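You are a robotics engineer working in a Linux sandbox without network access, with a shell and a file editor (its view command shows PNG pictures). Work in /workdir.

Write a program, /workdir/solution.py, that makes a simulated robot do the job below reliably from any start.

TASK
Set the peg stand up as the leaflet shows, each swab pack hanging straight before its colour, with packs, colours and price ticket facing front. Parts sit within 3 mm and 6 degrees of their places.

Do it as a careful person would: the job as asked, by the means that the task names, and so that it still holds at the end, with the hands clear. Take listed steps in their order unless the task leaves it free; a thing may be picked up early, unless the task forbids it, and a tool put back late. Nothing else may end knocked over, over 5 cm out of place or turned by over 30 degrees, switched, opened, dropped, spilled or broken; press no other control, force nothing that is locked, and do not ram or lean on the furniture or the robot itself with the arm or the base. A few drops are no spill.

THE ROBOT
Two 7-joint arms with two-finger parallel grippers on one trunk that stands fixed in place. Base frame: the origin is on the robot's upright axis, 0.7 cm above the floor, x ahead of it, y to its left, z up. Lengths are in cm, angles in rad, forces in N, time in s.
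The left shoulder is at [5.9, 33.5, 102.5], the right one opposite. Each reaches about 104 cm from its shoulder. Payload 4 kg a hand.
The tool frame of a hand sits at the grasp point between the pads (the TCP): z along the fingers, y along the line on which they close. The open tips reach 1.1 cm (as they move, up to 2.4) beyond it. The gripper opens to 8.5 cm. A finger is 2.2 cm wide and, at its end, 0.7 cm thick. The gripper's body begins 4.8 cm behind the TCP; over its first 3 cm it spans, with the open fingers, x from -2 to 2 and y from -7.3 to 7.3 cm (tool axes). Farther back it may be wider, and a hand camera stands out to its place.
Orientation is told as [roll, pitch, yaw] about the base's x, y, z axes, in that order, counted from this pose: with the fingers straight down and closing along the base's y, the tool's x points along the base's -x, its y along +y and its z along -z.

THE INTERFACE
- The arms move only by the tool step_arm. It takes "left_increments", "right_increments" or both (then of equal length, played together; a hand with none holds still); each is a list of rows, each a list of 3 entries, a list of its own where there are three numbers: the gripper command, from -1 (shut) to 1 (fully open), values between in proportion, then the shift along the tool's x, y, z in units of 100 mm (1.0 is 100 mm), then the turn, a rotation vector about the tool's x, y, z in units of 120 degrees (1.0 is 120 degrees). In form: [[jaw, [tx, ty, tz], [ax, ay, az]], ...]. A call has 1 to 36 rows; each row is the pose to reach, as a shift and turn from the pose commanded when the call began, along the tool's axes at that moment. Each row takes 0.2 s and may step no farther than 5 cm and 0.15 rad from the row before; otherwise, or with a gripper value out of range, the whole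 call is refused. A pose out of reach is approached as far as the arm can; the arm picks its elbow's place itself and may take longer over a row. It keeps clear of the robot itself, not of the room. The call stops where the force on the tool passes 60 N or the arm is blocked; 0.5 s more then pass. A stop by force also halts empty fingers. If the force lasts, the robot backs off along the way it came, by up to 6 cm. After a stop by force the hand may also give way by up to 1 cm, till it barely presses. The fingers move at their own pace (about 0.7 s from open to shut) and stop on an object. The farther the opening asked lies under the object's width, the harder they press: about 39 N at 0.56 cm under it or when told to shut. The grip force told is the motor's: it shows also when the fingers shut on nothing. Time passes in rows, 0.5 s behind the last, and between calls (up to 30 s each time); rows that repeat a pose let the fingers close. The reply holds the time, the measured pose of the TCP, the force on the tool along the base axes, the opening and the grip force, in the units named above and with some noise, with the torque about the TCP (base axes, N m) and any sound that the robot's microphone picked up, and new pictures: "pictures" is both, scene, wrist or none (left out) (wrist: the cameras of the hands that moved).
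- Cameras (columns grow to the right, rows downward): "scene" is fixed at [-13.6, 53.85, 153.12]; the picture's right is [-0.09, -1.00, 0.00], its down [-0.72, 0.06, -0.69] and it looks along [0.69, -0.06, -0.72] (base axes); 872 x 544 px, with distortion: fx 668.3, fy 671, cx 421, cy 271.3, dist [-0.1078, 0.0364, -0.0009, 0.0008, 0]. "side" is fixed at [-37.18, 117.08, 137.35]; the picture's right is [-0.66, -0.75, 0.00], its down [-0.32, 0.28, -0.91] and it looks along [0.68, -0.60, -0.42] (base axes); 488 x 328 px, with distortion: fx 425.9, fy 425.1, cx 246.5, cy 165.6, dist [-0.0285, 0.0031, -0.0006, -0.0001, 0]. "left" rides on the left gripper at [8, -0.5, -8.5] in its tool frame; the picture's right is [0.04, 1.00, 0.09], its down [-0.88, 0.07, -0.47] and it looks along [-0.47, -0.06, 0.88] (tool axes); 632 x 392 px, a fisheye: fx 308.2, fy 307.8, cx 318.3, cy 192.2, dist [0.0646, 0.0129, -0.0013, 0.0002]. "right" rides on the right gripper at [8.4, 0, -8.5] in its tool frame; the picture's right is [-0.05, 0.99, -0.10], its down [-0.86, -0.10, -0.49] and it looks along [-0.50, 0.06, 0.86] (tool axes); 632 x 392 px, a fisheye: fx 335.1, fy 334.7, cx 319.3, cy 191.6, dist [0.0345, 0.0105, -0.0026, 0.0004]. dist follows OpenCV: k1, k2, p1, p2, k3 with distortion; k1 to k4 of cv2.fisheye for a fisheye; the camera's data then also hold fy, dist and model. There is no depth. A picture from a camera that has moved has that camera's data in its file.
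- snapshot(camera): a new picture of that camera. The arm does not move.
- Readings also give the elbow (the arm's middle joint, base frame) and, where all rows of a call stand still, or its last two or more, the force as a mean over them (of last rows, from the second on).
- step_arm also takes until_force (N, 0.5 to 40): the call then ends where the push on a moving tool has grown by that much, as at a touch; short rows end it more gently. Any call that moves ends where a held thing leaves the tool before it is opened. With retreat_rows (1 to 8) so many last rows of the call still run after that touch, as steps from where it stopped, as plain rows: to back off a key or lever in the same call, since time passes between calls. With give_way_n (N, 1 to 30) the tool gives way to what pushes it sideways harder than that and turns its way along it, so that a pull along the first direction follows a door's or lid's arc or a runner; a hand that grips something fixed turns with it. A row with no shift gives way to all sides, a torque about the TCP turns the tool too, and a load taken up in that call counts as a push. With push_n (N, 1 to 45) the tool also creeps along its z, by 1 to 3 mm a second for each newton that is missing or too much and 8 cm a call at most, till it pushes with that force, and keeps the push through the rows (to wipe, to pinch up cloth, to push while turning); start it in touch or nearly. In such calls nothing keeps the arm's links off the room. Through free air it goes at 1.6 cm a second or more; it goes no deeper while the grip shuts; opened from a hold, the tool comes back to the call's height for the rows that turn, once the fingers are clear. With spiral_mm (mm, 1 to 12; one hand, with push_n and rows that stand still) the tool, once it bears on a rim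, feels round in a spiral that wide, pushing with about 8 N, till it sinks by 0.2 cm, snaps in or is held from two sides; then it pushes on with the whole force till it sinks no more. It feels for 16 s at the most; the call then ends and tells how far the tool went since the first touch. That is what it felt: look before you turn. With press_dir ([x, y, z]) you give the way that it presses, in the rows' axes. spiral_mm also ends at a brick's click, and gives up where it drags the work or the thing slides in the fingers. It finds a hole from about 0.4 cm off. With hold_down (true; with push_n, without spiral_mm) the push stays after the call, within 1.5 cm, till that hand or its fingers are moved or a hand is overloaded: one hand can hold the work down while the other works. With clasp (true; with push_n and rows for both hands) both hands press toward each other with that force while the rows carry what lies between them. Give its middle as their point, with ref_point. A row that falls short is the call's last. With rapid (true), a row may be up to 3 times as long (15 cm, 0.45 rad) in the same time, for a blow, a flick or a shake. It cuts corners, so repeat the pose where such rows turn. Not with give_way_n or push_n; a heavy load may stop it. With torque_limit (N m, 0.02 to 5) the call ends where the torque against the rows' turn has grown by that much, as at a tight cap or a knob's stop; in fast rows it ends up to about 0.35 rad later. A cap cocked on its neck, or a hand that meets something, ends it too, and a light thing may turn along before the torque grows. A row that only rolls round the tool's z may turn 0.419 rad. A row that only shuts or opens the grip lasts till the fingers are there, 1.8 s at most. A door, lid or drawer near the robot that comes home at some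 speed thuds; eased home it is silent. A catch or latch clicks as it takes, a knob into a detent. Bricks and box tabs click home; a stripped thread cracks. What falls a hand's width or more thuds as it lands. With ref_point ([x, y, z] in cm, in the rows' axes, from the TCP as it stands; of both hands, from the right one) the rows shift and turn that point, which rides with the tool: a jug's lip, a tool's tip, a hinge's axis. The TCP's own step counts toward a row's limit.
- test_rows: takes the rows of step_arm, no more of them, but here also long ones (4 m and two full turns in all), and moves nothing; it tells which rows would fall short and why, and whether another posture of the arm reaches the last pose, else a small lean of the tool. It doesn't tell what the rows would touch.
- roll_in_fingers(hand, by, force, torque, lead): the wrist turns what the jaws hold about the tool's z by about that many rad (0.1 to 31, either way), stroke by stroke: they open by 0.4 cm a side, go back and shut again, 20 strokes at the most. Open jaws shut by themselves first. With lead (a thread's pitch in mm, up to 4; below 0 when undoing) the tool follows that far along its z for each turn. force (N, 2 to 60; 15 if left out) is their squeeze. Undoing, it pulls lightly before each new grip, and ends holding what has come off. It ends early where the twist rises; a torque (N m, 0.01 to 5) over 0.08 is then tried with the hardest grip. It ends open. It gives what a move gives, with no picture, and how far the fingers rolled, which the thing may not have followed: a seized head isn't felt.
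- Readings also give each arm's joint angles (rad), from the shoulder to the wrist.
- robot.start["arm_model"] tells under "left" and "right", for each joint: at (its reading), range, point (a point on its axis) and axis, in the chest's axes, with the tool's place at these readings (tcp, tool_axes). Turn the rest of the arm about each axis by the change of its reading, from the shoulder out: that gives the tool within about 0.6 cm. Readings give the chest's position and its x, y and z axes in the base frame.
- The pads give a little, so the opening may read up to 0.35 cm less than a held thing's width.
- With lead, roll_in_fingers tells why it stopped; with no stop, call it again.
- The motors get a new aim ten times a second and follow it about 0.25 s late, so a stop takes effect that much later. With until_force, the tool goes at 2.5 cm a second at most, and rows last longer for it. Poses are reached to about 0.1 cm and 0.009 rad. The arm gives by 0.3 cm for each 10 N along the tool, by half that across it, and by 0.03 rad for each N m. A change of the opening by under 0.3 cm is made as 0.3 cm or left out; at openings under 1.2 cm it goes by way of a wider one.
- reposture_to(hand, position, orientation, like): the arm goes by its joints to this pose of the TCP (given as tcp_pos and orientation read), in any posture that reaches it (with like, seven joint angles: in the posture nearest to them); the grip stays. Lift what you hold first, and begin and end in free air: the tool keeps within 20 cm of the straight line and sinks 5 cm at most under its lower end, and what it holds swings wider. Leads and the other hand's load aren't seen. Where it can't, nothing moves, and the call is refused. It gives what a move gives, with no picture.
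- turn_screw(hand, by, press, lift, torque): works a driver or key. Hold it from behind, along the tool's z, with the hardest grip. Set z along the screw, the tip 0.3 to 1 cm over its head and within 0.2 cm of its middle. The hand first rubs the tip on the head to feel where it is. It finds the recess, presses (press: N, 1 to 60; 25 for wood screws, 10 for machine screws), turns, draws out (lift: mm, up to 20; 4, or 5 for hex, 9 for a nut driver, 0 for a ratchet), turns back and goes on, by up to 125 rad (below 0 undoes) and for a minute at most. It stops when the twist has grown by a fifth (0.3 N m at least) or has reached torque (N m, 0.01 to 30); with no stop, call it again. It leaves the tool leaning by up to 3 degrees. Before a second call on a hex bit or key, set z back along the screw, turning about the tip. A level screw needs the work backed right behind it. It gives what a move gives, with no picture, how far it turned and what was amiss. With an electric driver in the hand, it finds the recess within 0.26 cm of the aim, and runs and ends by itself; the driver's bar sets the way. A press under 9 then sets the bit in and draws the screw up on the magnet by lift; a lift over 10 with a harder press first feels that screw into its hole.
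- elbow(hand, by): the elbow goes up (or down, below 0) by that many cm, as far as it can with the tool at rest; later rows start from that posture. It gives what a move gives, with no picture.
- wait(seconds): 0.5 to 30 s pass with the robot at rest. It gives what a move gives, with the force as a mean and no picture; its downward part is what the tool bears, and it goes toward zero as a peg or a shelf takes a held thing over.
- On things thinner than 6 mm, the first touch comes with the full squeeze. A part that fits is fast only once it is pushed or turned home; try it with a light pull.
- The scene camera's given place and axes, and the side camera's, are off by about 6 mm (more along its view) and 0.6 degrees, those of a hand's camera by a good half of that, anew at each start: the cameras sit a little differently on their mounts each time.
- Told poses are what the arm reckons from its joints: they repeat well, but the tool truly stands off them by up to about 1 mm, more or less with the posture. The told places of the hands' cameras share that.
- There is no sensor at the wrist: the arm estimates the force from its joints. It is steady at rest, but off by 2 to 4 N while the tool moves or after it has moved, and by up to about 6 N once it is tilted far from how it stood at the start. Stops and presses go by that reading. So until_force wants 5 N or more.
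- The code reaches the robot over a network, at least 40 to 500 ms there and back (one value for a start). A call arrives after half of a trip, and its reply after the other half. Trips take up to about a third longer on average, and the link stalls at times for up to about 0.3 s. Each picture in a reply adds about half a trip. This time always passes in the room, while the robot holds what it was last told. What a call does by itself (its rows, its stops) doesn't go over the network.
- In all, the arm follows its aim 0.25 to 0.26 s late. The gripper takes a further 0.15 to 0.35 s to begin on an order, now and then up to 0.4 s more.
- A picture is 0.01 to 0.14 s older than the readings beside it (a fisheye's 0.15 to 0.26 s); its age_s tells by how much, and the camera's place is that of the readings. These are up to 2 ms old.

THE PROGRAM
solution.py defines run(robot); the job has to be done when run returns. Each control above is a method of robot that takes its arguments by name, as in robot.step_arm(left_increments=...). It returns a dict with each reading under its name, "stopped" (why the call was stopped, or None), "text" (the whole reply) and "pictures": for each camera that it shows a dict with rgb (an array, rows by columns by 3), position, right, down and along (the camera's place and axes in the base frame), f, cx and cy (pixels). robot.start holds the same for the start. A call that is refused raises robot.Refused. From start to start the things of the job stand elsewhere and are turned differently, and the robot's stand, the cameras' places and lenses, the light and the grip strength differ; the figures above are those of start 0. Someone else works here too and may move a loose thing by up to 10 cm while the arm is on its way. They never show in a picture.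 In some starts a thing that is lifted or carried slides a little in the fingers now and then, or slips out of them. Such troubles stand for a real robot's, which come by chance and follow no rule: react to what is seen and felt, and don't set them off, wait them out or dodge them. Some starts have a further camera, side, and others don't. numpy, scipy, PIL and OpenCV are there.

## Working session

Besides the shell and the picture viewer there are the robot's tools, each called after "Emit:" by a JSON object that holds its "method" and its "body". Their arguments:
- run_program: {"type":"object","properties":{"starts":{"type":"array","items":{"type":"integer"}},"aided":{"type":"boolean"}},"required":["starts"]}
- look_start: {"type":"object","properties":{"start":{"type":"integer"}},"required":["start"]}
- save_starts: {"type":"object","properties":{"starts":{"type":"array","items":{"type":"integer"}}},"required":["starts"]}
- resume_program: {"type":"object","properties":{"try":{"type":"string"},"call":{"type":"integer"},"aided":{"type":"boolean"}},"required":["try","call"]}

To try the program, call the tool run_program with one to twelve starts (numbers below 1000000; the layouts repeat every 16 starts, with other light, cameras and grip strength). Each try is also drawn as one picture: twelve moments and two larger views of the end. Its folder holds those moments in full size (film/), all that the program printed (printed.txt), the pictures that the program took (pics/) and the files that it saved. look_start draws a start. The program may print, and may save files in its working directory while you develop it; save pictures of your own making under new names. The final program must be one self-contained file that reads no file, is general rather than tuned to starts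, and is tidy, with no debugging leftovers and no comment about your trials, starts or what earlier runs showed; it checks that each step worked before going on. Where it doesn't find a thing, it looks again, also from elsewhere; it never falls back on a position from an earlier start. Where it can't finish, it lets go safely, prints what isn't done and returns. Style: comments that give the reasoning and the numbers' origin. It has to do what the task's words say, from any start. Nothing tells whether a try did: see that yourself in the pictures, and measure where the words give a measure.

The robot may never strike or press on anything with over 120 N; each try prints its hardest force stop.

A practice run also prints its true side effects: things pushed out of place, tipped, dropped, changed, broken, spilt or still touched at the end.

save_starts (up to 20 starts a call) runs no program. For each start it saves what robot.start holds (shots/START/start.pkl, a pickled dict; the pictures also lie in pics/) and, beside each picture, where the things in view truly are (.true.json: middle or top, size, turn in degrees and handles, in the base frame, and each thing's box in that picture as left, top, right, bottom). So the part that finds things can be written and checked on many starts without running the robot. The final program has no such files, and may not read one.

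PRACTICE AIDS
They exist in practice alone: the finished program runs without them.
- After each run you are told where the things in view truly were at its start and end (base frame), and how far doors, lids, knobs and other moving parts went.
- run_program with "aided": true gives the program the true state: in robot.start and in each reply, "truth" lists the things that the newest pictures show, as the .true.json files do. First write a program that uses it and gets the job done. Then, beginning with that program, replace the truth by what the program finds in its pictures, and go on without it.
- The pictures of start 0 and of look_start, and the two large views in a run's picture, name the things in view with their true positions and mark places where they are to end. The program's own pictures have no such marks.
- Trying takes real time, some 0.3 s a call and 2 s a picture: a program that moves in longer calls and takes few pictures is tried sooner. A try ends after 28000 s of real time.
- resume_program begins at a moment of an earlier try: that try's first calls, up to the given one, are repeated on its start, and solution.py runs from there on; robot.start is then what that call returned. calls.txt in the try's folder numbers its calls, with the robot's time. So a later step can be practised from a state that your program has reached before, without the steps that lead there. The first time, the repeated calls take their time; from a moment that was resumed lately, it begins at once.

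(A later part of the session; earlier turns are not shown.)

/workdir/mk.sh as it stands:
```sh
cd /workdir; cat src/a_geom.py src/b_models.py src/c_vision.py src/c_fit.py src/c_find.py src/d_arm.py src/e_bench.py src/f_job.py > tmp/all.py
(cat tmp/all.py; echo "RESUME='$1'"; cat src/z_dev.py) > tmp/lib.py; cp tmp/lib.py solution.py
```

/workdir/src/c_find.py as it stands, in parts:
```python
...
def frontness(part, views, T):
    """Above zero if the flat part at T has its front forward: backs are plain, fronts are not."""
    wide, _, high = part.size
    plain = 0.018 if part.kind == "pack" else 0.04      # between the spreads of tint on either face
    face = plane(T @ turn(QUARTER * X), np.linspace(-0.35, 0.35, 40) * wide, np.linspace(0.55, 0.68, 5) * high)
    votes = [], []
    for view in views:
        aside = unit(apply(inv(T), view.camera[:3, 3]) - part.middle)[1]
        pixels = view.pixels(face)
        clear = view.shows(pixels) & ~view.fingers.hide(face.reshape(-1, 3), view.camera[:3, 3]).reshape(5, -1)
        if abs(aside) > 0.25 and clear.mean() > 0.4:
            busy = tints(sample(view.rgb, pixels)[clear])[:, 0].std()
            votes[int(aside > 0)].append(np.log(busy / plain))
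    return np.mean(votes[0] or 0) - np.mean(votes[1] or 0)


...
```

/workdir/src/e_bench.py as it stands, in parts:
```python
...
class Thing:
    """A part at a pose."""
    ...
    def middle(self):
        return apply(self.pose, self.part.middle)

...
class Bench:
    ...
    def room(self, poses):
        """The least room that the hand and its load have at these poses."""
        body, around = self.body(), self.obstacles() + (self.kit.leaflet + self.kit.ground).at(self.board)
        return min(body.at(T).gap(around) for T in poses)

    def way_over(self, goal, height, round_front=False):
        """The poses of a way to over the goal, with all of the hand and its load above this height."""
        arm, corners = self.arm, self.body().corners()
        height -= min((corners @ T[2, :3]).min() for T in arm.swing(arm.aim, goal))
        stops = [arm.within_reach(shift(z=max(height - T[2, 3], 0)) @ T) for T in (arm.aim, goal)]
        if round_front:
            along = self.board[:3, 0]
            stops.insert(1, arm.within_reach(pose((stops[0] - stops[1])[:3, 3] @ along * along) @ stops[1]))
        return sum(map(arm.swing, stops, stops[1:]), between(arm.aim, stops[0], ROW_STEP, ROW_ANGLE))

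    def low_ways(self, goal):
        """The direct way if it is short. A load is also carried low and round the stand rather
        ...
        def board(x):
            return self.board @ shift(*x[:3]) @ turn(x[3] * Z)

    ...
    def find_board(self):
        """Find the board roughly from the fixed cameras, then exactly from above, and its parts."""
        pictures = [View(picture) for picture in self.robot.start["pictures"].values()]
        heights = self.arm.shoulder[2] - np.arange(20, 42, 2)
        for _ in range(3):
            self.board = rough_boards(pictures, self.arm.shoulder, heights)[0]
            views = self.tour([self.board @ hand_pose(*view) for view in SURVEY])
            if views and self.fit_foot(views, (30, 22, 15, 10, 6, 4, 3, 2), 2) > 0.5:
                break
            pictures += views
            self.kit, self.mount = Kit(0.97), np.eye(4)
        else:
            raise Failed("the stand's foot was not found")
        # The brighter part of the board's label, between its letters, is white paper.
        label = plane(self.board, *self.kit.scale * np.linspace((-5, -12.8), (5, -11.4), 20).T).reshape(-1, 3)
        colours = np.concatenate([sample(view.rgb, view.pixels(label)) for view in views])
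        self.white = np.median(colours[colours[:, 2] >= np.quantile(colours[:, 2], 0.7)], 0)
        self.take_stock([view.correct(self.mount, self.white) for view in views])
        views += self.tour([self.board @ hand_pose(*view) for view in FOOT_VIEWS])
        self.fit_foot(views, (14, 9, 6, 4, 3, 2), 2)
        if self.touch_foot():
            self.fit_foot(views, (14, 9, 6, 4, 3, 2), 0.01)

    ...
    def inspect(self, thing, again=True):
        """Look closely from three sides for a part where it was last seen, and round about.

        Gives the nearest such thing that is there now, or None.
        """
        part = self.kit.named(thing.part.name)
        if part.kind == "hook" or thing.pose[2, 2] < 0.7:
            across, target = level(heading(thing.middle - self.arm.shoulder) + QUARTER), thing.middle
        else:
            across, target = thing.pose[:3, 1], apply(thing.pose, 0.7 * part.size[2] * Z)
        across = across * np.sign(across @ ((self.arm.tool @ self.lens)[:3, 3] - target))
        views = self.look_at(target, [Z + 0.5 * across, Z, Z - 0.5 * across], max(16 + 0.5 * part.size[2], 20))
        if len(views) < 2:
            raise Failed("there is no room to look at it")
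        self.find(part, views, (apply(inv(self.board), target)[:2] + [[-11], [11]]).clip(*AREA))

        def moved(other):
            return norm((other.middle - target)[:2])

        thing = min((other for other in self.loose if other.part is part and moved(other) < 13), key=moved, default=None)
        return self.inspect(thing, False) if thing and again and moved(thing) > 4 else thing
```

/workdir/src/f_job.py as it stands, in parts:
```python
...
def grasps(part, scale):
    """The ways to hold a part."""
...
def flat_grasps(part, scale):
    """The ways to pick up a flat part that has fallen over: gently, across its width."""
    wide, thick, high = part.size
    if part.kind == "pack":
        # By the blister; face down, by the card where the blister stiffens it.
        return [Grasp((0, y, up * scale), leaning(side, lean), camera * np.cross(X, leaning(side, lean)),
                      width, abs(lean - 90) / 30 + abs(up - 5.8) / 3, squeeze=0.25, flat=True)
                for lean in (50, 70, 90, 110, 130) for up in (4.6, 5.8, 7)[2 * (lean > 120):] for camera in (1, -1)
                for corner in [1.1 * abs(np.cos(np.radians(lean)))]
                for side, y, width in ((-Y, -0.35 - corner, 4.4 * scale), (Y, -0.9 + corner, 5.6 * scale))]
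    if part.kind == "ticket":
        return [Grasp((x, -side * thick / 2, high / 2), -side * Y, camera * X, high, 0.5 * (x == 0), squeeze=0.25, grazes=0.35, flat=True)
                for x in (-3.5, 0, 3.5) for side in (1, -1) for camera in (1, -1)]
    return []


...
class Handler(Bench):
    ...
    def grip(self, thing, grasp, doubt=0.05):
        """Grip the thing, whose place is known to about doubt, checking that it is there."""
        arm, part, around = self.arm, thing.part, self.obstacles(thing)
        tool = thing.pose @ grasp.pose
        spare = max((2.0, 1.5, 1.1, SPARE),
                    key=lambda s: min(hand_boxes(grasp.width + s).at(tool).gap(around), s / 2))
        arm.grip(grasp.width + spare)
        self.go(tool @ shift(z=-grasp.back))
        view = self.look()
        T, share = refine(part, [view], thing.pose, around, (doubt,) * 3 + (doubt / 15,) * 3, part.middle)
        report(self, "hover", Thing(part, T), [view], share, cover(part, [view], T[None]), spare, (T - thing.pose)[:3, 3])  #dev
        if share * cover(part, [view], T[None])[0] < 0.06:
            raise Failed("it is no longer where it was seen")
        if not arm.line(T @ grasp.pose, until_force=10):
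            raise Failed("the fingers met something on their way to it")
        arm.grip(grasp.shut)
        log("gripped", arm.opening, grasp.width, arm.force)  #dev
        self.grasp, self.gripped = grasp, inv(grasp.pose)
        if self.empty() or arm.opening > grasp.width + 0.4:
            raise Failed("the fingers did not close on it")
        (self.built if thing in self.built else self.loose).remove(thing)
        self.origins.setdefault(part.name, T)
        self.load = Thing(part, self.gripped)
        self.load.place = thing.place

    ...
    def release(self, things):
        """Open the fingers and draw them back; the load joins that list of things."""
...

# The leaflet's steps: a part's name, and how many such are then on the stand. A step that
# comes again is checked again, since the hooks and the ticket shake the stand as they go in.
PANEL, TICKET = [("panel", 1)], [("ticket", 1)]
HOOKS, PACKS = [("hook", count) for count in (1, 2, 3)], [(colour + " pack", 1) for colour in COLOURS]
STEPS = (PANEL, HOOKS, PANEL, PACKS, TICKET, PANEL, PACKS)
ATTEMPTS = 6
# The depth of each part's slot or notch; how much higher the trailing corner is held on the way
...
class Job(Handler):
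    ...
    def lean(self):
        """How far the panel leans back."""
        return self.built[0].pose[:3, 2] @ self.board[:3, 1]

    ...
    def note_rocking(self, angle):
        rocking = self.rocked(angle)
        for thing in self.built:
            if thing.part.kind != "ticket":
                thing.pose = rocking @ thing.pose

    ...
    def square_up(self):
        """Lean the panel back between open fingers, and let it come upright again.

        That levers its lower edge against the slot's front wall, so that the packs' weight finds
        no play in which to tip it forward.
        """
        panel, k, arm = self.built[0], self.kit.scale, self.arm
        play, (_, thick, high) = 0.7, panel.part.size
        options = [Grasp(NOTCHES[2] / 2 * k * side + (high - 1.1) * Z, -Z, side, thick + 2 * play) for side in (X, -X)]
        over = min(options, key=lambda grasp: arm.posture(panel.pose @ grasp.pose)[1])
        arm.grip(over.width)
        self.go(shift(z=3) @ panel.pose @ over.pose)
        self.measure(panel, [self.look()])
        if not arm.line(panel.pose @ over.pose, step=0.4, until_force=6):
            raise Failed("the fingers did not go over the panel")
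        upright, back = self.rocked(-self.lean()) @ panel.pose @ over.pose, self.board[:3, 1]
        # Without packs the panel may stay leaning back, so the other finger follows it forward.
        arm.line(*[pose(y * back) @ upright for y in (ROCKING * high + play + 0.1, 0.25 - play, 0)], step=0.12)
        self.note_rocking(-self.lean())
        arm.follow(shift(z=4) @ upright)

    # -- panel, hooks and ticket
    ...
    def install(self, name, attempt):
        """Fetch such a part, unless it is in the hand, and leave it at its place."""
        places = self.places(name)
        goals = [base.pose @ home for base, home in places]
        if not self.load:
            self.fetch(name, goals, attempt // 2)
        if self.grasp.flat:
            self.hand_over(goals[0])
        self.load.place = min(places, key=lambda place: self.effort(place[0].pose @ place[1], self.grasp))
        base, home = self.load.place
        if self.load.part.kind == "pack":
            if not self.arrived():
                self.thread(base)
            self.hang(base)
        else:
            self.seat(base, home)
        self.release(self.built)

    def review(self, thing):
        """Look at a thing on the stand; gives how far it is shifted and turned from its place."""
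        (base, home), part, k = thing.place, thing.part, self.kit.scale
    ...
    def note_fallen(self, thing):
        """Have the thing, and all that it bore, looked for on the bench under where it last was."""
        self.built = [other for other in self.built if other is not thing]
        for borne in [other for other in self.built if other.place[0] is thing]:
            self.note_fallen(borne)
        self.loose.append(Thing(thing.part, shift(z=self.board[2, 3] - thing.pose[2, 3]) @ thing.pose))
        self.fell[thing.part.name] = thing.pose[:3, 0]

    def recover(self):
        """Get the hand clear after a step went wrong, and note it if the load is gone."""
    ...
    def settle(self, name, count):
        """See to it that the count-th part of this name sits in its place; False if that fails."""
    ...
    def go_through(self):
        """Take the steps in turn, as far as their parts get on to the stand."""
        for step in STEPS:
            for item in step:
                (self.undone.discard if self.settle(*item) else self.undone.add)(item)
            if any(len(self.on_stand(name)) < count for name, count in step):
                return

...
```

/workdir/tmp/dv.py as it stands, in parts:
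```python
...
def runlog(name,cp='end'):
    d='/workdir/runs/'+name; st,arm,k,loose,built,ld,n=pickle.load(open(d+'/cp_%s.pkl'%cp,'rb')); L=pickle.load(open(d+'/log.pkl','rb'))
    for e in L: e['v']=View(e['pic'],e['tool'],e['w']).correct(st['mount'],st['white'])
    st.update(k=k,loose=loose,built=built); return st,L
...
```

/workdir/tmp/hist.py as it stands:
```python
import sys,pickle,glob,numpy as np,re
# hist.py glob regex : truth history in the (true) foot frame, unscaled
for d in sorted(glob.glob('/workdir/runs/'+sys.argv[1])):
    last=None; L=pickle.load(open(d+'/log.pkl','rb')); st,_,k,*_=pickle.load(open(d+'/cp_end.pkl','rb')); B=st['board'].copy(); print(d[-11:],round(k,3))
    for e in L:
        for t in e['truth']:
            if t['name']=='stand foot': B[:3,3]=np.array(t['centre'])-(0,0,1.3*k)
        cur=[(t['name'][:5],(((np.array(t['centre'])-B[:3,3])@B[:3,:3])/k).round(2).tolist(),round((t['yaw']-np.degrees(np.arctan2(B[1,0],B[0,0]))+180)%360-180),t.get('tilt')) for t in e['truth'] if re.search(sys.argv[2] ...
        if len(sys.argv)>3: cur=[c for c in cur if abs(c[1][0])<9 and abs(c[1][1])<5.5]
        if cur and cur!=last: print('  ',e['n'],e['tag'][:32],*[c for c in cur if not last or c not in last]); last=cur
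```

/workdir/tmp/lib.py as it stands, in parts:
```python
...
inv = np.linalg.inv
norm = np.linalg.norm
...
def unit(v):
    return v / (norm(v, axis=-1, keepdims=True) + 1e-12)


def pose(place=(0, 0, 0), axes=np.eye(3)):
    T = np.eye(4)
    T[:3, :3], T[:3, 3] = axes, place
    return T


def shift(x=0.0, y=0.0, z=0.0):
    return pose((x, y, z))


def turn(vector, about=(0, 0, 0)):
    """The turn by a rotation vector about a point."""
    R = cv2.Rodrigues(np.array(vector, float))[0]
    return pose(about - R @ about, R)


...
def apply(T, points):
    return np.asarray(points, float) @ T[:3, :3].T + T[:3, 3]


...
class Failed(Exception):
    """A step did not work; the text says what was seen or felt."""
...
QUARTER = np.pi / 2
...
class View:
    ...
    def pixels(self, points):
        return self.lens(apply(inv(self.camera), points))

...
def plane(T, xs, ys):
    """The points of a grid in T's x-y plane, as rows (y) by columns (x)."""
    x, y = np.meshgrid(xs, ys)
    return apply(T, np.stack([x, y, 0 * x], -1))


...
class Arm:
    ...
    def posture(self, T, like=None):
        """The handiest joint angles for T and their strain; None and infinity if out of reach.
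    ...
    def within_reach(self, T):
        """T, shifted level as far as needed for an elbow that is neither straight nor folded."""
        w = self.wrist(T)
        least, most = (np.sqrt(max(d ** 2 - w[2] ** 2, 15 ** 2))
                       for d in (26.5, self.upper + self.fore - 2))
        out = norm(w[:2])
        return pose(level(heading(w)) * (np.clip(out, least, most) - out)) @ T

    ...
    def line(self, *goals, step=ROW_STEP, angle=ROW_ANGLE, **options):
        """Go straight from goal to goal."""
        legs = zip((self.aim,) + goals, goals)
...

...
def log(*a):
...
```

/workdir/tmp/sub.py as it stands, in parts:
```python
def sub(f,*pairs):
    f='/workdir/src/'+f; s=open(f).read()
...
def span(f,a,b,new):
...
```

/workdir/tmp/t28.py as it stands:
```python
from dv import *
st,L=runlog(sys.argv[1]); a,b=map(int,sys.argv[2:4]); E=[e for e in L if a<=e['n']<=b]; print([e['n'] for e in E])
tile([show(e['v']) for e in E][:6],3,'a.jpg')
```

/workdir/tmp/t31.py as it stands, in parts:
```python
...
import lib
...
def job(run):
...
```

View /workdir/tmp/a.jpg

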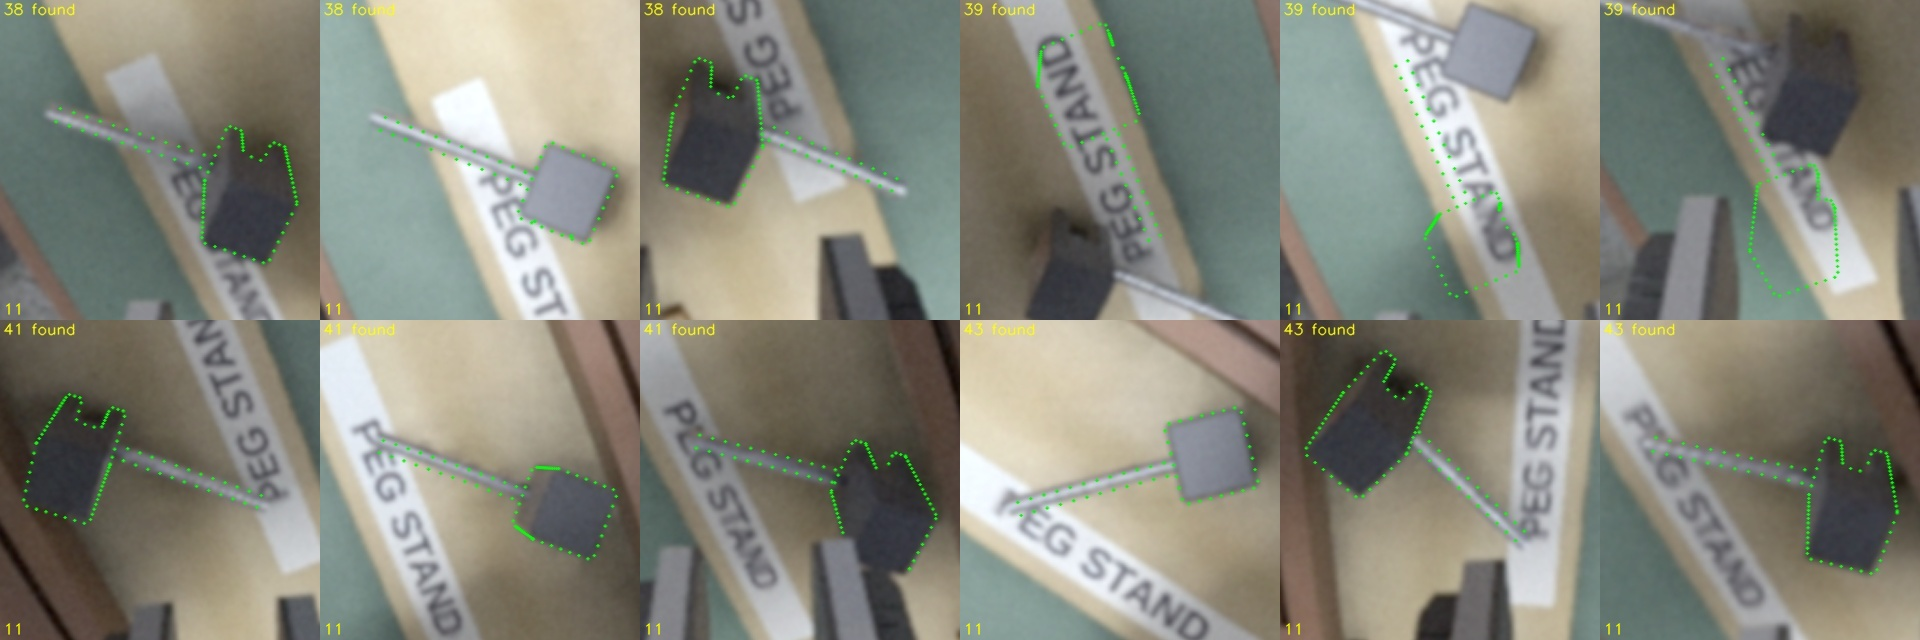

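```bash
cd /workdir && python - <<'E'
import sys; sys.path.insert(0,'tmp')
from sub import *
sub('e_bench.py',('''        thing = min((other for other in self.loose if other.part is part and moved(other) < 13), key=moved, default=None)
''','''        thing = min((other for other in self.loose if other.part is part and moved(other) < 13),
                    key=lambda other: (other.merit < 0.1, moved(other)), default=None)
'''))
span('c_find.py','    face = plane(T @ turn','        pixels = view.pixels(face)','''    votes = [], []
    for view in views:
        aside = unit(apply(inv(T), view.camera[:3, 3]) - part.middle)[1]
        # The print lies over the middle. A fallen part's back has to be plain under it too.
        band = np.linspace(0.32 if aside > 0 and abs(T[2, 2]) < 0.9 else 0.55, 0.68, 5)
        face = plane(T @ turn(QUARTER * X), np.linspace(-0.35, 0.35, 40) * wide, band * high)
''')
sub('f_job.py',
('''        if not arm.line(T @ grasp.pose, until_force=10):
            raise Failed("the fingers met something on their way to it")
''','''        tool = T @ grasp.pose
        if grasp.grazes:
            arm.line(tool @ shift(z=0.8), step=0.2, until_force=6)
            there = apply(inv(tool), arm.tool[:3, 3])[2] > -0.6
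            log("grazed", apply(inv(tool), arm.tool[:3, 3]))  #dev
        else:
            there = arm.line(tool, until_force=10)
        if not there:
            raise Failed("the fingers met something on their way to it")
'''),
("0.5 * (x == 0), squeeze=0.25, grazes=0.35","0.5 * (x == 0), squeeze=0.55, grazes=0.35"),
('''        self.release(self.built)

    def review''','''        self.release(self.built)
        self.undone.update(PANEL)

    def review'''),
('''        self.note_rocking(-self.lean())
''','''        self.note_rocking(-self.lean())
        self.undone.update(PACKS)
'''),
('''        self.fell[thing.part.name] = thing.pose[:3, 0]
''','''        self.fell[thing.part.name] = thing.pose[:3, 0]
        self.undone.update(item for item in sum(STEPS, []) if item[0] == thing.part.name)
'''),
('''# The leaflet's steps: a part's name, and how many such are then on the stand. A step that
# comes again is checked again, since the hooks and the ticket shake the stand as they go in.
''','''# The leaflet's steps: a part's name, and how many such are then on the stand. Each part that goes
# in shakes the panel, which has to be righted, and that in turn may shift the packs. So the steps
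# are gone through till all have been checked since they were last disturbed.
'''),
("STEPS = (PANEL, HOOKS, PANEL, PACKS, TICKET, PANEL, PACKS)\nATTEMPTS = 6","STEPS = (PANEL, HOOKS, PANEL, PACKS, TICKET)\nROUNDS, ATTEMPTS = 5, 5"),
('''            for item in step:
                (self.undone.discard if self.settle(*item) else self.undone.add)(item)
''','''            for item in step:
                if item in self.undone and self.settle(*item):
                    self.undone.discard(item)
'''),
('''        for _ in range(3):
            if self.undone:
                self.go_through()
''','''        for _ in range(ROUNDS):
            self.go_through()
'''))
E
sh mk.sh; cd tmp; cat > t34.py <<'E'
from t31 import *
run=sys.argv[1]; J=job(run); st,L=runlog(run); e=[e for e in L if e['n']==int(sys.argv[2])][0]; k=J.kit.scale; p=J.kit.ticket; J.built=[t for t in J.built if t.part.kind!='ticket']; J.loose=[]
J.arm.aim=J.arm.tool=e['tool']; J.arm.opening=.3
g=min(grasps(p,k),key=lambda g:-(e['tool']@inv(g.pose))[2,2]+norm(apply(inv(J.board)@e['tool']@inv(g.pose),(1,0,0))[:2]-(-26,2))); J.load=Thing(p,inv(g.pose))
goal=J.board@shift(0,-4.8*k-.65-2.3,2.6+3.5)@g.pose; print(J.room([J.arm.aim]),J.room([goal]),J.arm.posture(goal))
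for way in J.low_ways(goal):
    print(np.array([J.room([T]) for T in way[::2]]).round(1)); print('   ',np.array([J.arm.posture(T)[1] for T in way[::2]]).round(1))
E
python t34.py 020_start11 357
```

```text
0.07041005611379303 2.515030693278206 (array([ 0.41,  1.17,  0.4 ,  1.29,  0.31,  1.64, -2.52]), np.float64(0.8277245522006729))
[ 3.4  8.6  8.   6.2  4.6  4.2  3.9  3.4  2.9  2.4  1.  -0.1 -1.  -2.4 -2.4 -2.1 -1.3 -0.2 -0.1  1.9  3.1  3.5  2.7]
    [0.7 0.8 0.7 0.5 0.4 0.3 0.2 0.2 0.1 0.  0.  0.  0.  0.1 0.2 0.2 0.3 0.4 0.5 0.7 1.1 1.2 0.9]
[ 3.4  8.6  9.2  9.7  9.7  8.9  7.9  7.1  6.4  6.   5.7  5.3  5.6  5.7  7.2  9.1 10.7 12.  10.8  8.9  7.3  5.3  2.9  1.6  1.3  1.   2.6  3.5  2.7]
    [0.7 0.8 0.8 0.6 0.4 0.3 0.3 0.2 0.1 0.1 0.  0.  0.  0.1 0.2 0.3 0.5 0.7 0.9 1.2 1.5 1.3 1.  0.9 0.8 0.8 1.1 1.2 0.9]
[ 3.5  9.   9.4  7.2  5.3  4.3  4.1  3.7  3.2  2.7  2.2  1.5  0.2 -0.8 -1.1 -1.6 -0.9 -0.6  0.5  1.9  3.5  5.1  3.6  2.8]
    [0.7 0.8 1.2 0.7 0.5 0.4 0.3 0.2 0.1 0.1 0.  0.  0.  0.1 0.1 0.2 0.3 0.4 0.5 0.8 1.2 1.7 1.2 0.9]
[ 3.5  9.   9.4  9.5 10.1 11.  12.2 11.5 10.7 10.1  9.5  8.4  8.6  8.9  9.5 10.8 13.1 13.6 13.9 12.8 11.5  9.   6.   3.9  3.8  3.5  3.4  5.1  3.6  2.8]
    [0.7 0.8 1.2 0.9 0.6 0.4 0.3 0.2 0.2 0.1 0.1 0.  0.  0.  0.1 0.2 0.3 0.5 0.7 0.9 1.1 1.4 1.  0.9 0.8 0.8 1.1 1.7 1.2 0.9]
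[ 3.1  7.8  9.1 10.1  8.3  6.5  4.7  4.1  3.7  3.2  2.7  2.2  1.6  0.8  0.2  0.   0.2  0.7  2.3  3.6  4.6  5.8  7.4  3.8  3.1  2.5]
    [0.7 0.8 1.1 1.7 1.  0.6 0.4 0.3 0.2 0.1 0.1 0.  0.  0.  0.1 0.1 0.2 0.3 0.4 0.7 1.1 1.6 2.2 1.5 1.1 0.8]
[ 3.1  7.8  9.1 10.1 10.6 10.9 11.  12.2 13.8 14.4 13.7 13.3 12.4 12.6 12.9 13.5 14.4 16.2 16.2 15.9 15.1 13.7 12.2  9.7  7.6  6.1  5.2  6.9  7.4  3.8  3.1  2.5]
    [0.7 0.8 1.1 1.7 1.3 0.9 0.6 0.3 0.2 0.1 0.1 0.  0.  0.  0.  0.1 0.2 0.3 0.4 0.6 0.8 1.  1.2 1.  0.9 0.8 0.9 1.3 2.2 1.5 1.1 0.8]
```

```bash
cd /workdir && python - <<'E'
import sys; sys.path.insert(0,'tmp')
from sub import *
sub('e_bench.py',('''            along = self.board[:3, 0]
            stops.insert(1, arm.within_reach(pose((stops[0] - stops[1])[:3, 3] @ along * along) @ stops[1]))
''','''            along, back = self.board[:3, :2].T
            stops.insert(1, arm.within_reach(pose((stops[0] - stops[1])[:3, 3] @ along * along - 4 * back) @ stops[1]))
'''))
sub('f_job.py',('''        self.undone.update(PANEL)
''','''        self.undone.update(PANEL)
        if len(places) == 1:                # that was the last one, so other sightings were false
            self.loose = [thing for thing in self.loose if thing.part.name != name]
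'''))
E
sh mk.sh drop:blue,orange,ticket
```

```text
(no output)
```

Emit:
{"method": "run_program", "body": {"starts": [13,15,8], "aided": true}}

```text
start 13: the program ran to its end; ended at 2030 s after 985 calls; force stops 0; side effects: none; picture: runs/021_start13/film.png
truly, at the start (base frame, cm): back panel middle [31.9, 77.4, 82.1], turned 136.0 degrees; peg hook middle [20.5, 67.5, 75.0], turned -147.0 degrees; blue swab pack middle [49.8, 36.7, 78.5], turned -44.0 degrees; peg hook middle [11.8, 74.5, 75.0], turned -169.0 degrees; green swab pack middle [62.4, 34.2, 78.5], turned -44.0 degrees; peg hook middle [45.8, 67.8, 75.0], turned -157.0 degrees; orange swab pack middle [59.6, 46.8, 78.5], turned -44.0 degrees; price ticket middle [27.0, 72.4, 75.1], turned 136.0 degrees; stand foot middle [42.4, 54.7, 74.4], turned -44.0 degrees; peg stand board middle [42.4, 54.7, 74.0], turned -44.0 degrees
truly, at the end (base frame, cm): back panel middle [44.7, 57.0, 82.7], turned -44.0 degrees; peg hook middle [38.6, 59.7, 90.2], turned -44.0 degrees; blue swab pack middle [49.8, 36.7, 78.5], turned -44.0 degrees; peg hook middle [43.1, 55.4, 90.2], turned -44.0 degrees; green swab pack middle [62.4, 34.2, 78.5], turned -44.0 degrees; peg hook middle [-10.4, 93.5, 75.6], turned -20.0 degrees; orange swab pack middle [59.6, 46.8, 78.5], turned -44.0 degrees; price ticket middle [27.0, 72.4, 75.1], turned 136.0 degrees; stand foot middle [42.4, 54.7, 74.4], turned -44.0 degrees; peg stand board middle [42.4, 54.7, 74.0], turned -44.0 degrees
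hook: the arm stopped in row 12 (left hand): the held thing left the tool; the commanded pose is now the measured one
hook: the fingers met something on their way to it
hook: the arm stopped in row 21 (left hand): the held thing left the tool; the commanded pose is now the measured one
hook: it was not found
hook: it was not found
hook: it was not found
hook: it was not found
hook: it was not found
hook: it was not found
hook: it was not found
hook: it was not found
hook: it was not found
hook: it was not found
hook: it was not found
hook: it was not found
hook: it was not found
hook: it was not found
hook: it was not found
hook: it was not found
hook: it was not found
hook: it was not found
hook: it was not found
hook: it was not found
hook: it was not found
hook: it was not found
hook: it was not found
hook: it was not found
hook: it was not found
Not done: blue pack, green pack, hook, orange pack, ticket

start 15: the program ran to its end; ended at 1048 s after 551 calls; force stops 2, the hardest at 111 N; side effects: pegs panel is still touched; pegs ticket is still touched; picture: runs/021_start15/film.png
truly, at the start (base frame, cm): back panel middle [30.3, 75.7, 82.2], turned 141.0 degrees; peg hook middle [33.6, 44.5, 75.0], turned 46.0 degrees; blue swab pack middle [52.3, 36.4, 78.5], turned -39.0 degrees; peg hook middle [34.7, 48.3, 75.0], turned -130.0 degrees; green swab pack middle [65.3, 35.0, 78.5], turned -39.0 degrees; peg hook middle [18.2, 56.9, 75.0], turned 43.0 degrees; orange swab pack middle [61.2, 47.5, 78.5], turned -39.0 degrees; price ticket middle [25.8, 70.2, 75.1], turned 141.0 degrees; stand foot middle [43.1, 53.8, 74.4], turned -39.0 degrees; peg stand board middle [43.1, 53.8, 74.0], turned -39.0 degrees; peg stand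 leaflet middle [76.3, 67.7, 85.6], turned -52.0 degrees
truly, at the end (base frame, cm): back panel middle [45.6, 56.4, 82.8], turned -40.0 degrees; peg hook middle [43.9, 54.4, 90.2], turned -40.0 degrees; blue swab pack middle [38.1, 57.1, 85.0], turned -42.0 degrees; peg hook middle [39.1, 58.4, 90.2], turned -40.0 degrees; green swab pack middle [43.3, 53.6, 85.0], turned -42.0 degrees; peg hook middle [48.7, 50.4, 90.2], turned -40.0 degrees; orange swab pack middle [48.3, 50.0, 85.0], turned -45.0 degrees; price ticket middle [27.1, 70.9, 86.4], turned 140.0 degrees; stand foot middle [43.5, 54.0, 74.4], turned -40.0 degrees; peg stand board middle [43.5, 54.0, 74.0], turned -40.0 degrees
blue pack: the arm dropped it (dev)
orange pack: the arm dropped it (dev)
ticket: the arm stopped in row 36 (left hand): the held thing left the tool; the commanded pose is now the measured one
ticket: the arm stopped in row 6 (left hand): the held thing left the tool; the commanded pose is now the measured one
ticket: it was not felt to touch the foot
ticket: it was not felt to touch the foot
ticket: it was not felt to touch the foot
Stopped: the ticket could not be put down
Not done: panel, ticket

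start 8: the program ran to its end; ended at 603 s after 365 calls; force stops 0; side effects: none; picture: runs/021_start8/film.png
truly, at the start (base frame, cm): back panel middle [34.4, 68.0, 80.7], turned 142.0 degrees; peg hook middle [21.4, 56.1, 73.7], turned 14.0 degrees; blue swab pack middle [56.3, 29.9, 77.1], turned -41.0 degrees; peg hook middle [37.8, 35.7, 72.8], turned -114.0 degrees; green swab pack middle [68.9, 28.0, 77.1], turned -42.0 degrees; peg hook middle [33.0, 47.5, 73.7], turned 18.0 degrees; orange swab pack middle [65.5, 40.4, 77.1], turned -41.0 degrees; price ticket middle [32.2, 65.4, 73.7], turned 139.0 degrees; stand foot middle [48.1, 47.3, 73.1], turned -41.0 degrees; peg stand board middle [48.1, 47.3, 72.7], turned -41.0 degrees; peg stand leaflet middle [80.8, 54.2, 84.3], turned -40.0 degrees
truly, at the end (base frame, cm): back panel middle [50.2, 49.8, 81.3], turned -41.0 degrees; peg hook middle [28.8, 62.4, 75.1], turned -16.0 degrees; blue swab pack middle [56.2, 29.9, 77.1], turned -41.0 degrees; peg hook middle [44.1, 52.0, 88.7], turned -41.0 degrees; green swab pack middle [68.9, 28.0, 77.1], turned -42.0 degrees; peg hook middle [53.2, 44.0, 88.7], turned -42.0 degrees; orange swab pack middle [65.5, 40.4, 77.1], turned -41.0 degrees; price ticket middle [32.2, 65.4, 73.7], turned 139.0 degrees; stand foot middle [48.1, 47.4, 73.1], turned -41.0 degrees; peg stand board middle [48.1, 47.4, 72.7], turned -41.0 degrees
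hook: the arm stopped in row 17 (left hand): the held thing left the tool; the commanded pose is now the measured one
hook: there is no way to take it as it stands
hook: there is no way to take it as it stands
hook: there is no way to take it as it stands
hook: there is no way to take it as it stands
hook: there is no way to take it as it stands
hook: there is no way to take it as it stands
hook: there is no way to take it as it stands
hook: there is no way to take it as it stands
hook: there is no way to take it as it stands
hook: there is no way to take it as it stands
hook: there is no way to take it as it stands
hook: there is no way to take it as it stands
hook: there is no way to take it as it stands
hook: there is no way to take it as it stands
hook: there is no way to take it as it stands
hook: there is no way to take it as it stands
hook: there is no way to take it as it stands
hook: there is no way to take it as it stands
hook: there is no way to take it as it stands
hook: there is no way to take it as it stands
hook: there is no way to take it as it stands
hook: there is no way to take it as it stands
hook: there is no way to take it as it stands
hook: there is no way to take it as it stands
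hook: there is no way to take it as it stands
Not done: blue pack, green pack, hook, orange pack, ticket
```

```bash
cd /workdir && sed -n '/===== ticket 0/,$p' runs/021_start15/dbg.txt | grep -v "^      \[\|plan\|=====" | cut -c1-210 | sed 's/the commanded pose is now the measured one//' | head -70
```

```text
[413 745s] #107 found ticket m0.53 [-23.88   1.86   0.03] [   0.    -0.3 -179.8] 0.887 [0.53, 0.52, 0.52] ERR [-0.05 -0.12 -0.07] yaw 141/141.0 tilt 0/0
[413 745s] chosen 0 3.284 None
[417 752s] #108 hover ticket m1.00 [-23.88   1.92   0.04] [   0.    -0.4 -179.9] 0.91 [0.749] 2.0 [0.036 0.036 0.005] ERR [-0.04 -0.06 -0.07] yaw 141/141.0 tilt 0/0
[419 756s] gripped 0.29 0.289 [ 2.2  2.  -0.6]
[421 758s] #109 load ticket m0.91 [-23.74   1.88   3.04] [  -1.    -0.2 -180. ] [0.02 0.02 0.09] [ 0.  -0.4 -0. ] 0 0.29 ERR [ 0.12 -0.1  -0.06] yaw 141/141.0 tilt 1/0
[421 758s] low way 59 23.631
[422 766s]    >> stopped in row 36 (left hand): the held thing left the tool;  ['heard: thud']
[422 766s] TROUBLE ticket the arm stopped in row 36 (left hand): the held thing left the tool; 
[430 778s] #110 found ticket m0.70 [-29.08 -15.05  -0.05] [-77.3  29.4 -23.9] 0.926 [0.7, 0.7, 0.7] ERR [ 0.1  -0.08 -0.01] yaw -74/-74.0 tilt 82/82
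[436 787s] #111 found ticket m0.67 [-29.17 -15.12   0.01] [-78.   29.9 -23.5] 0.893 [0.67, 0.67, 0.66] ERR [ 0.01 -0.14  0.02] yaw -74/-74.0 tilt 83/82
[436 787s] chosen 0 inf None
[439 796s] #112 hover ticket m1.00 [-29.13 -15.11  -0.  ] [-78.   30.  -23.5] 0.921 [0.701] 2.0 [ 0.038 -0.018 -0.008] ERR [ 0.05 -0.13  0.01] yaw -74/-74.0 tilt 83/82
[440 803s] grazed [0.021 0.003 0.777]
[441 804s] gripped 3.79 3.847 [-5.4 -1.1  5.3]
[443 806s] #113 load ticket m0.86 [-29.09 -15.09   2.39] [-78.3  29.5 -24.8] [-0.04 -0.01 -0.07] [-0.  -1.3  0.2] 0 3.79 ERR [ 0.24 -0.13 -0.29] yaw -74/-75.0 tilt 83/83
[443 806s] hand over 3.138 -90.0 [[1.0, 0.3, -0.1, 20.0], [0.1, 0.0, 1.0, -10.0], [0.3, -1.0, 0.0, 26.0]]
[443 806s] low way 38 29.319
[446 819s] #114 load ticket m0.82 [20.7  -3.78 26.44] [-31.6  88.9 -99.9] [-0.07  0.   -0.06] [-0.  -3.6  0.4] 1 3.79 ERR [-0.15 -0.37 -0.24] yaw -170/-169.0 tilt 80/80
[447 821s] reposture [-0.489  0.206  0.101  1.815 -0.024  1.117 -2.538] [-0.91   0.795  0.1    2.353  0.032 -1.554  1.265] False
[452 839s] helper 0.31 0.289 [ 3.1 -2.   2.6]
[459 853s] reposture [-0.768  0.754 -1.204  0.74   0.374  1.913  2.105] [-0.52   0.575 -0.3    0.76  -0.207  1.897  2.424] True
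[462 857s] #115 hover ticket m1.00 [19.22 -3.71 27.38] [ 42.3  25.  -76.5] 0.88 [0.69] 2.0 [0.033 0.189 0.036] ERR [ 0.03 -0.16 -0.09] yaw -113/-113.0 tilt 45/45
[464 861s] gripped 0.29 0.289 [-0.4  2.   0.6]
[466 864s] reposture [-1.356  0.846 -0.504  2.367  0.045 -1.532  0.138] [-0.49   0.204  0.099  1.815 -0.024  1.117 -2.539] False
[468 873s] #116 load ticket m0.87 [19.31 -3.61 27.29] [ 43.2  25.4 -75.8] [-0.03  0.03  0.03] [ 0. -1. -0.] 0 0.29 ERR [ 0.03 -0.14 -0.21] yaw -112/-112.0 tilt 46/45
[468 873s] low way 23 34.661
[469 875s]    >> stopped in row 6 (left hand): the held thing left the tool;  ['heard: thud']
[469 875s] TROUBLE ticket the arm stopped in row 6 (left hand): the held thing left the tool; 
[479 893s] reposture [ 1.23   0.154  1.871  2.142  0.117  1.108 -1.868] [-0.438  0.005  0.     2.111  0.258  1.154 -2.142] True
[493 917s] #117 found ticket m0.39 [13.    7.87  1.77] [-61.1  83.3 -82. ] 0.738 [0.39, 0.38, 0.38] ERR [-0.09 -0.12 -0.11] yaw -147/-147.0 tilt 91/90
[499 929s] #118 found ticket m0.60 [13.07  7.88  1.72] [-59.9  82.3 -82.6] 0.832 [0.6, 0.6, 0.6] ERR [-0.02 -0.11 -0.11] yaw -147/-147.0 tilt 90/90
[499 929s] chosen 0 inf None
[502 936s] #119 hover ticket m1.00 [13.05  7.87  1.71] [-59.8  82.4 -82.6] 0.809 [0.705] 1.1 [-0.02  -0.003 -0.013] ERR [-0.03 -0.12 -0.12] yaw -147/-147.0 tilt 90/90
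[503 944s] grazed [ 0.11  -0.013  0.671]
[504 945s] gripped 3.79 3.847 [-0.3  0.3  0.8]
[506 947s] #120 load ticket m0.87 [13.01  7.65  4.56] [-60.6  82.  -83.2] [-0.31  0.02 -0.29] [ 0.  -1.2  0.1] 0 3.79 ERR [-0.07 -0.34 -0.26] yaw -147/-147.0 tilt 90/90
[506 947s] hand over 3.138 -90.0 [[1.0, 0.3, -0.1, 20.0], [0.1, 0.0, 1.0, -10.0], [0.3, -1.0, 0.0, 26.0]]
[506 947s] low way 8 29.151
[508 952s] #121 load ticket m0.87 [20.62 -3.69 26.65] [-30.6  88.6 -98.5] [-0.33  0.02 -0.35] [-0.  -2.2 -0.1] 0 3.79 ERR [-0.16 -0.34 -0.23] yaw -169/-168.0 tilt 79/80
[509 954s] reposture [-0.463  0.204  0.131  1.815 -0.03   1.115 -2.531] [-0.89   0.82   0.1    2.349 -0.001 -1.589  1.244] False
[514 972s] helper 0.31 0.289 [ 3.6 -2.4 -0.6]
[522 986s] #122 hover ticket m1.00 [19.22 -3.81 27.62] [ 43.7  25.1 -75.4] 0.877 [0.648] 2.0 [0.02  0.001 0.007] ERR [-0.   -0.42 -0.08] yaw -111/-111.0 tilt 47/46
[524 990s] gripped 0.29 0.289 [-0.8  1.6  0.9]
[526 993s] reposture [-1.33   0.874 -0.504  2.365  0.026 -1.587  0.133] [-0.463  0.204  0.129  1.815 -0.028  1.115 -2.531] False
[528 1002s] #123 load ticket m0.86 [19.18 -3.53 27.66] [ 45.4  26.7 -74.6] [-0.06 -0.01  0.04] [-0.1 -1.9  0. ] 0 0.29 ERR [ 0.05 -0.13 -0.1 ] yaw -110/-111.0 tilt 49/46
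[528 1002s] low way 22 34.907
[530 1009s] reposture [-1.382  0.428  0.035  2.073 -0.876  1.436  2.604] [-1.91   0.521 -0.7    2.067 -0.702  1.187  2.343] True
[535 1019s] TROUBLE ticket it was not felt to touch the foot
[536 1020s] low way 1 9.815
[540 1026s] TROUBLE ticket it was not felt to touch the foot
[541 1027s] low way 1 9.815
[545 1033s] TROUBLE ticket it was not felt to touch the foot
[549 1046s]    >> stopped in row 8 (left hand): the force on the tool passed its limit at 76 N (the readings are from after the stop);  ['stops so far: 1, the hardest a
[549 1046s] low way 4 15.286
[550 1048s]    >> stopped in row 3 (left hand): the force on the tool passed its limit at 111 N (the readings are from after the stop);  ['stops so far: 2, the hardest 
[551 1048s] END
[551 1048s] CHECKPOINT end cpu 64
```

```bash
cd /workdir && python tmp/hist.py '021_start15' 'ticket' | tail -8 | cut -c1-200; cd tmp; python t28.py 021_start15 528 551
```

```text
   506 check_load/take/fetch/install ('price', [15.38, 7.11, 4.94], -108, 90)
   508 check_load/hand_over/install/set ('price', [22.95, -5.36, 28.23], -129, 80)
   522 grip/hand_over/install/settle ('price', [19.6, -5.52, 30.1], -72, 46)
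   528 check_load/hand_over/install/set ('price', [19.52, -5.59, 30.1], -72, 46)
   534 tap/seat/install/settle ('price', [-0.56, -6.08, 5.56], 0, 8)
   539 tap/seat/install/settle ('price', [-0.33, -6.03, 6.29], 0, 2)
   544 tap/seat/install/settle ('price', [-0.33, -6.03, 6.4], 0, 0)
   551 run/<module>/_run_code/_run_modu ('price', [-24.17, 2.9, 13.78], 179, 13)
[528, 534, 539, 544, 551]
```

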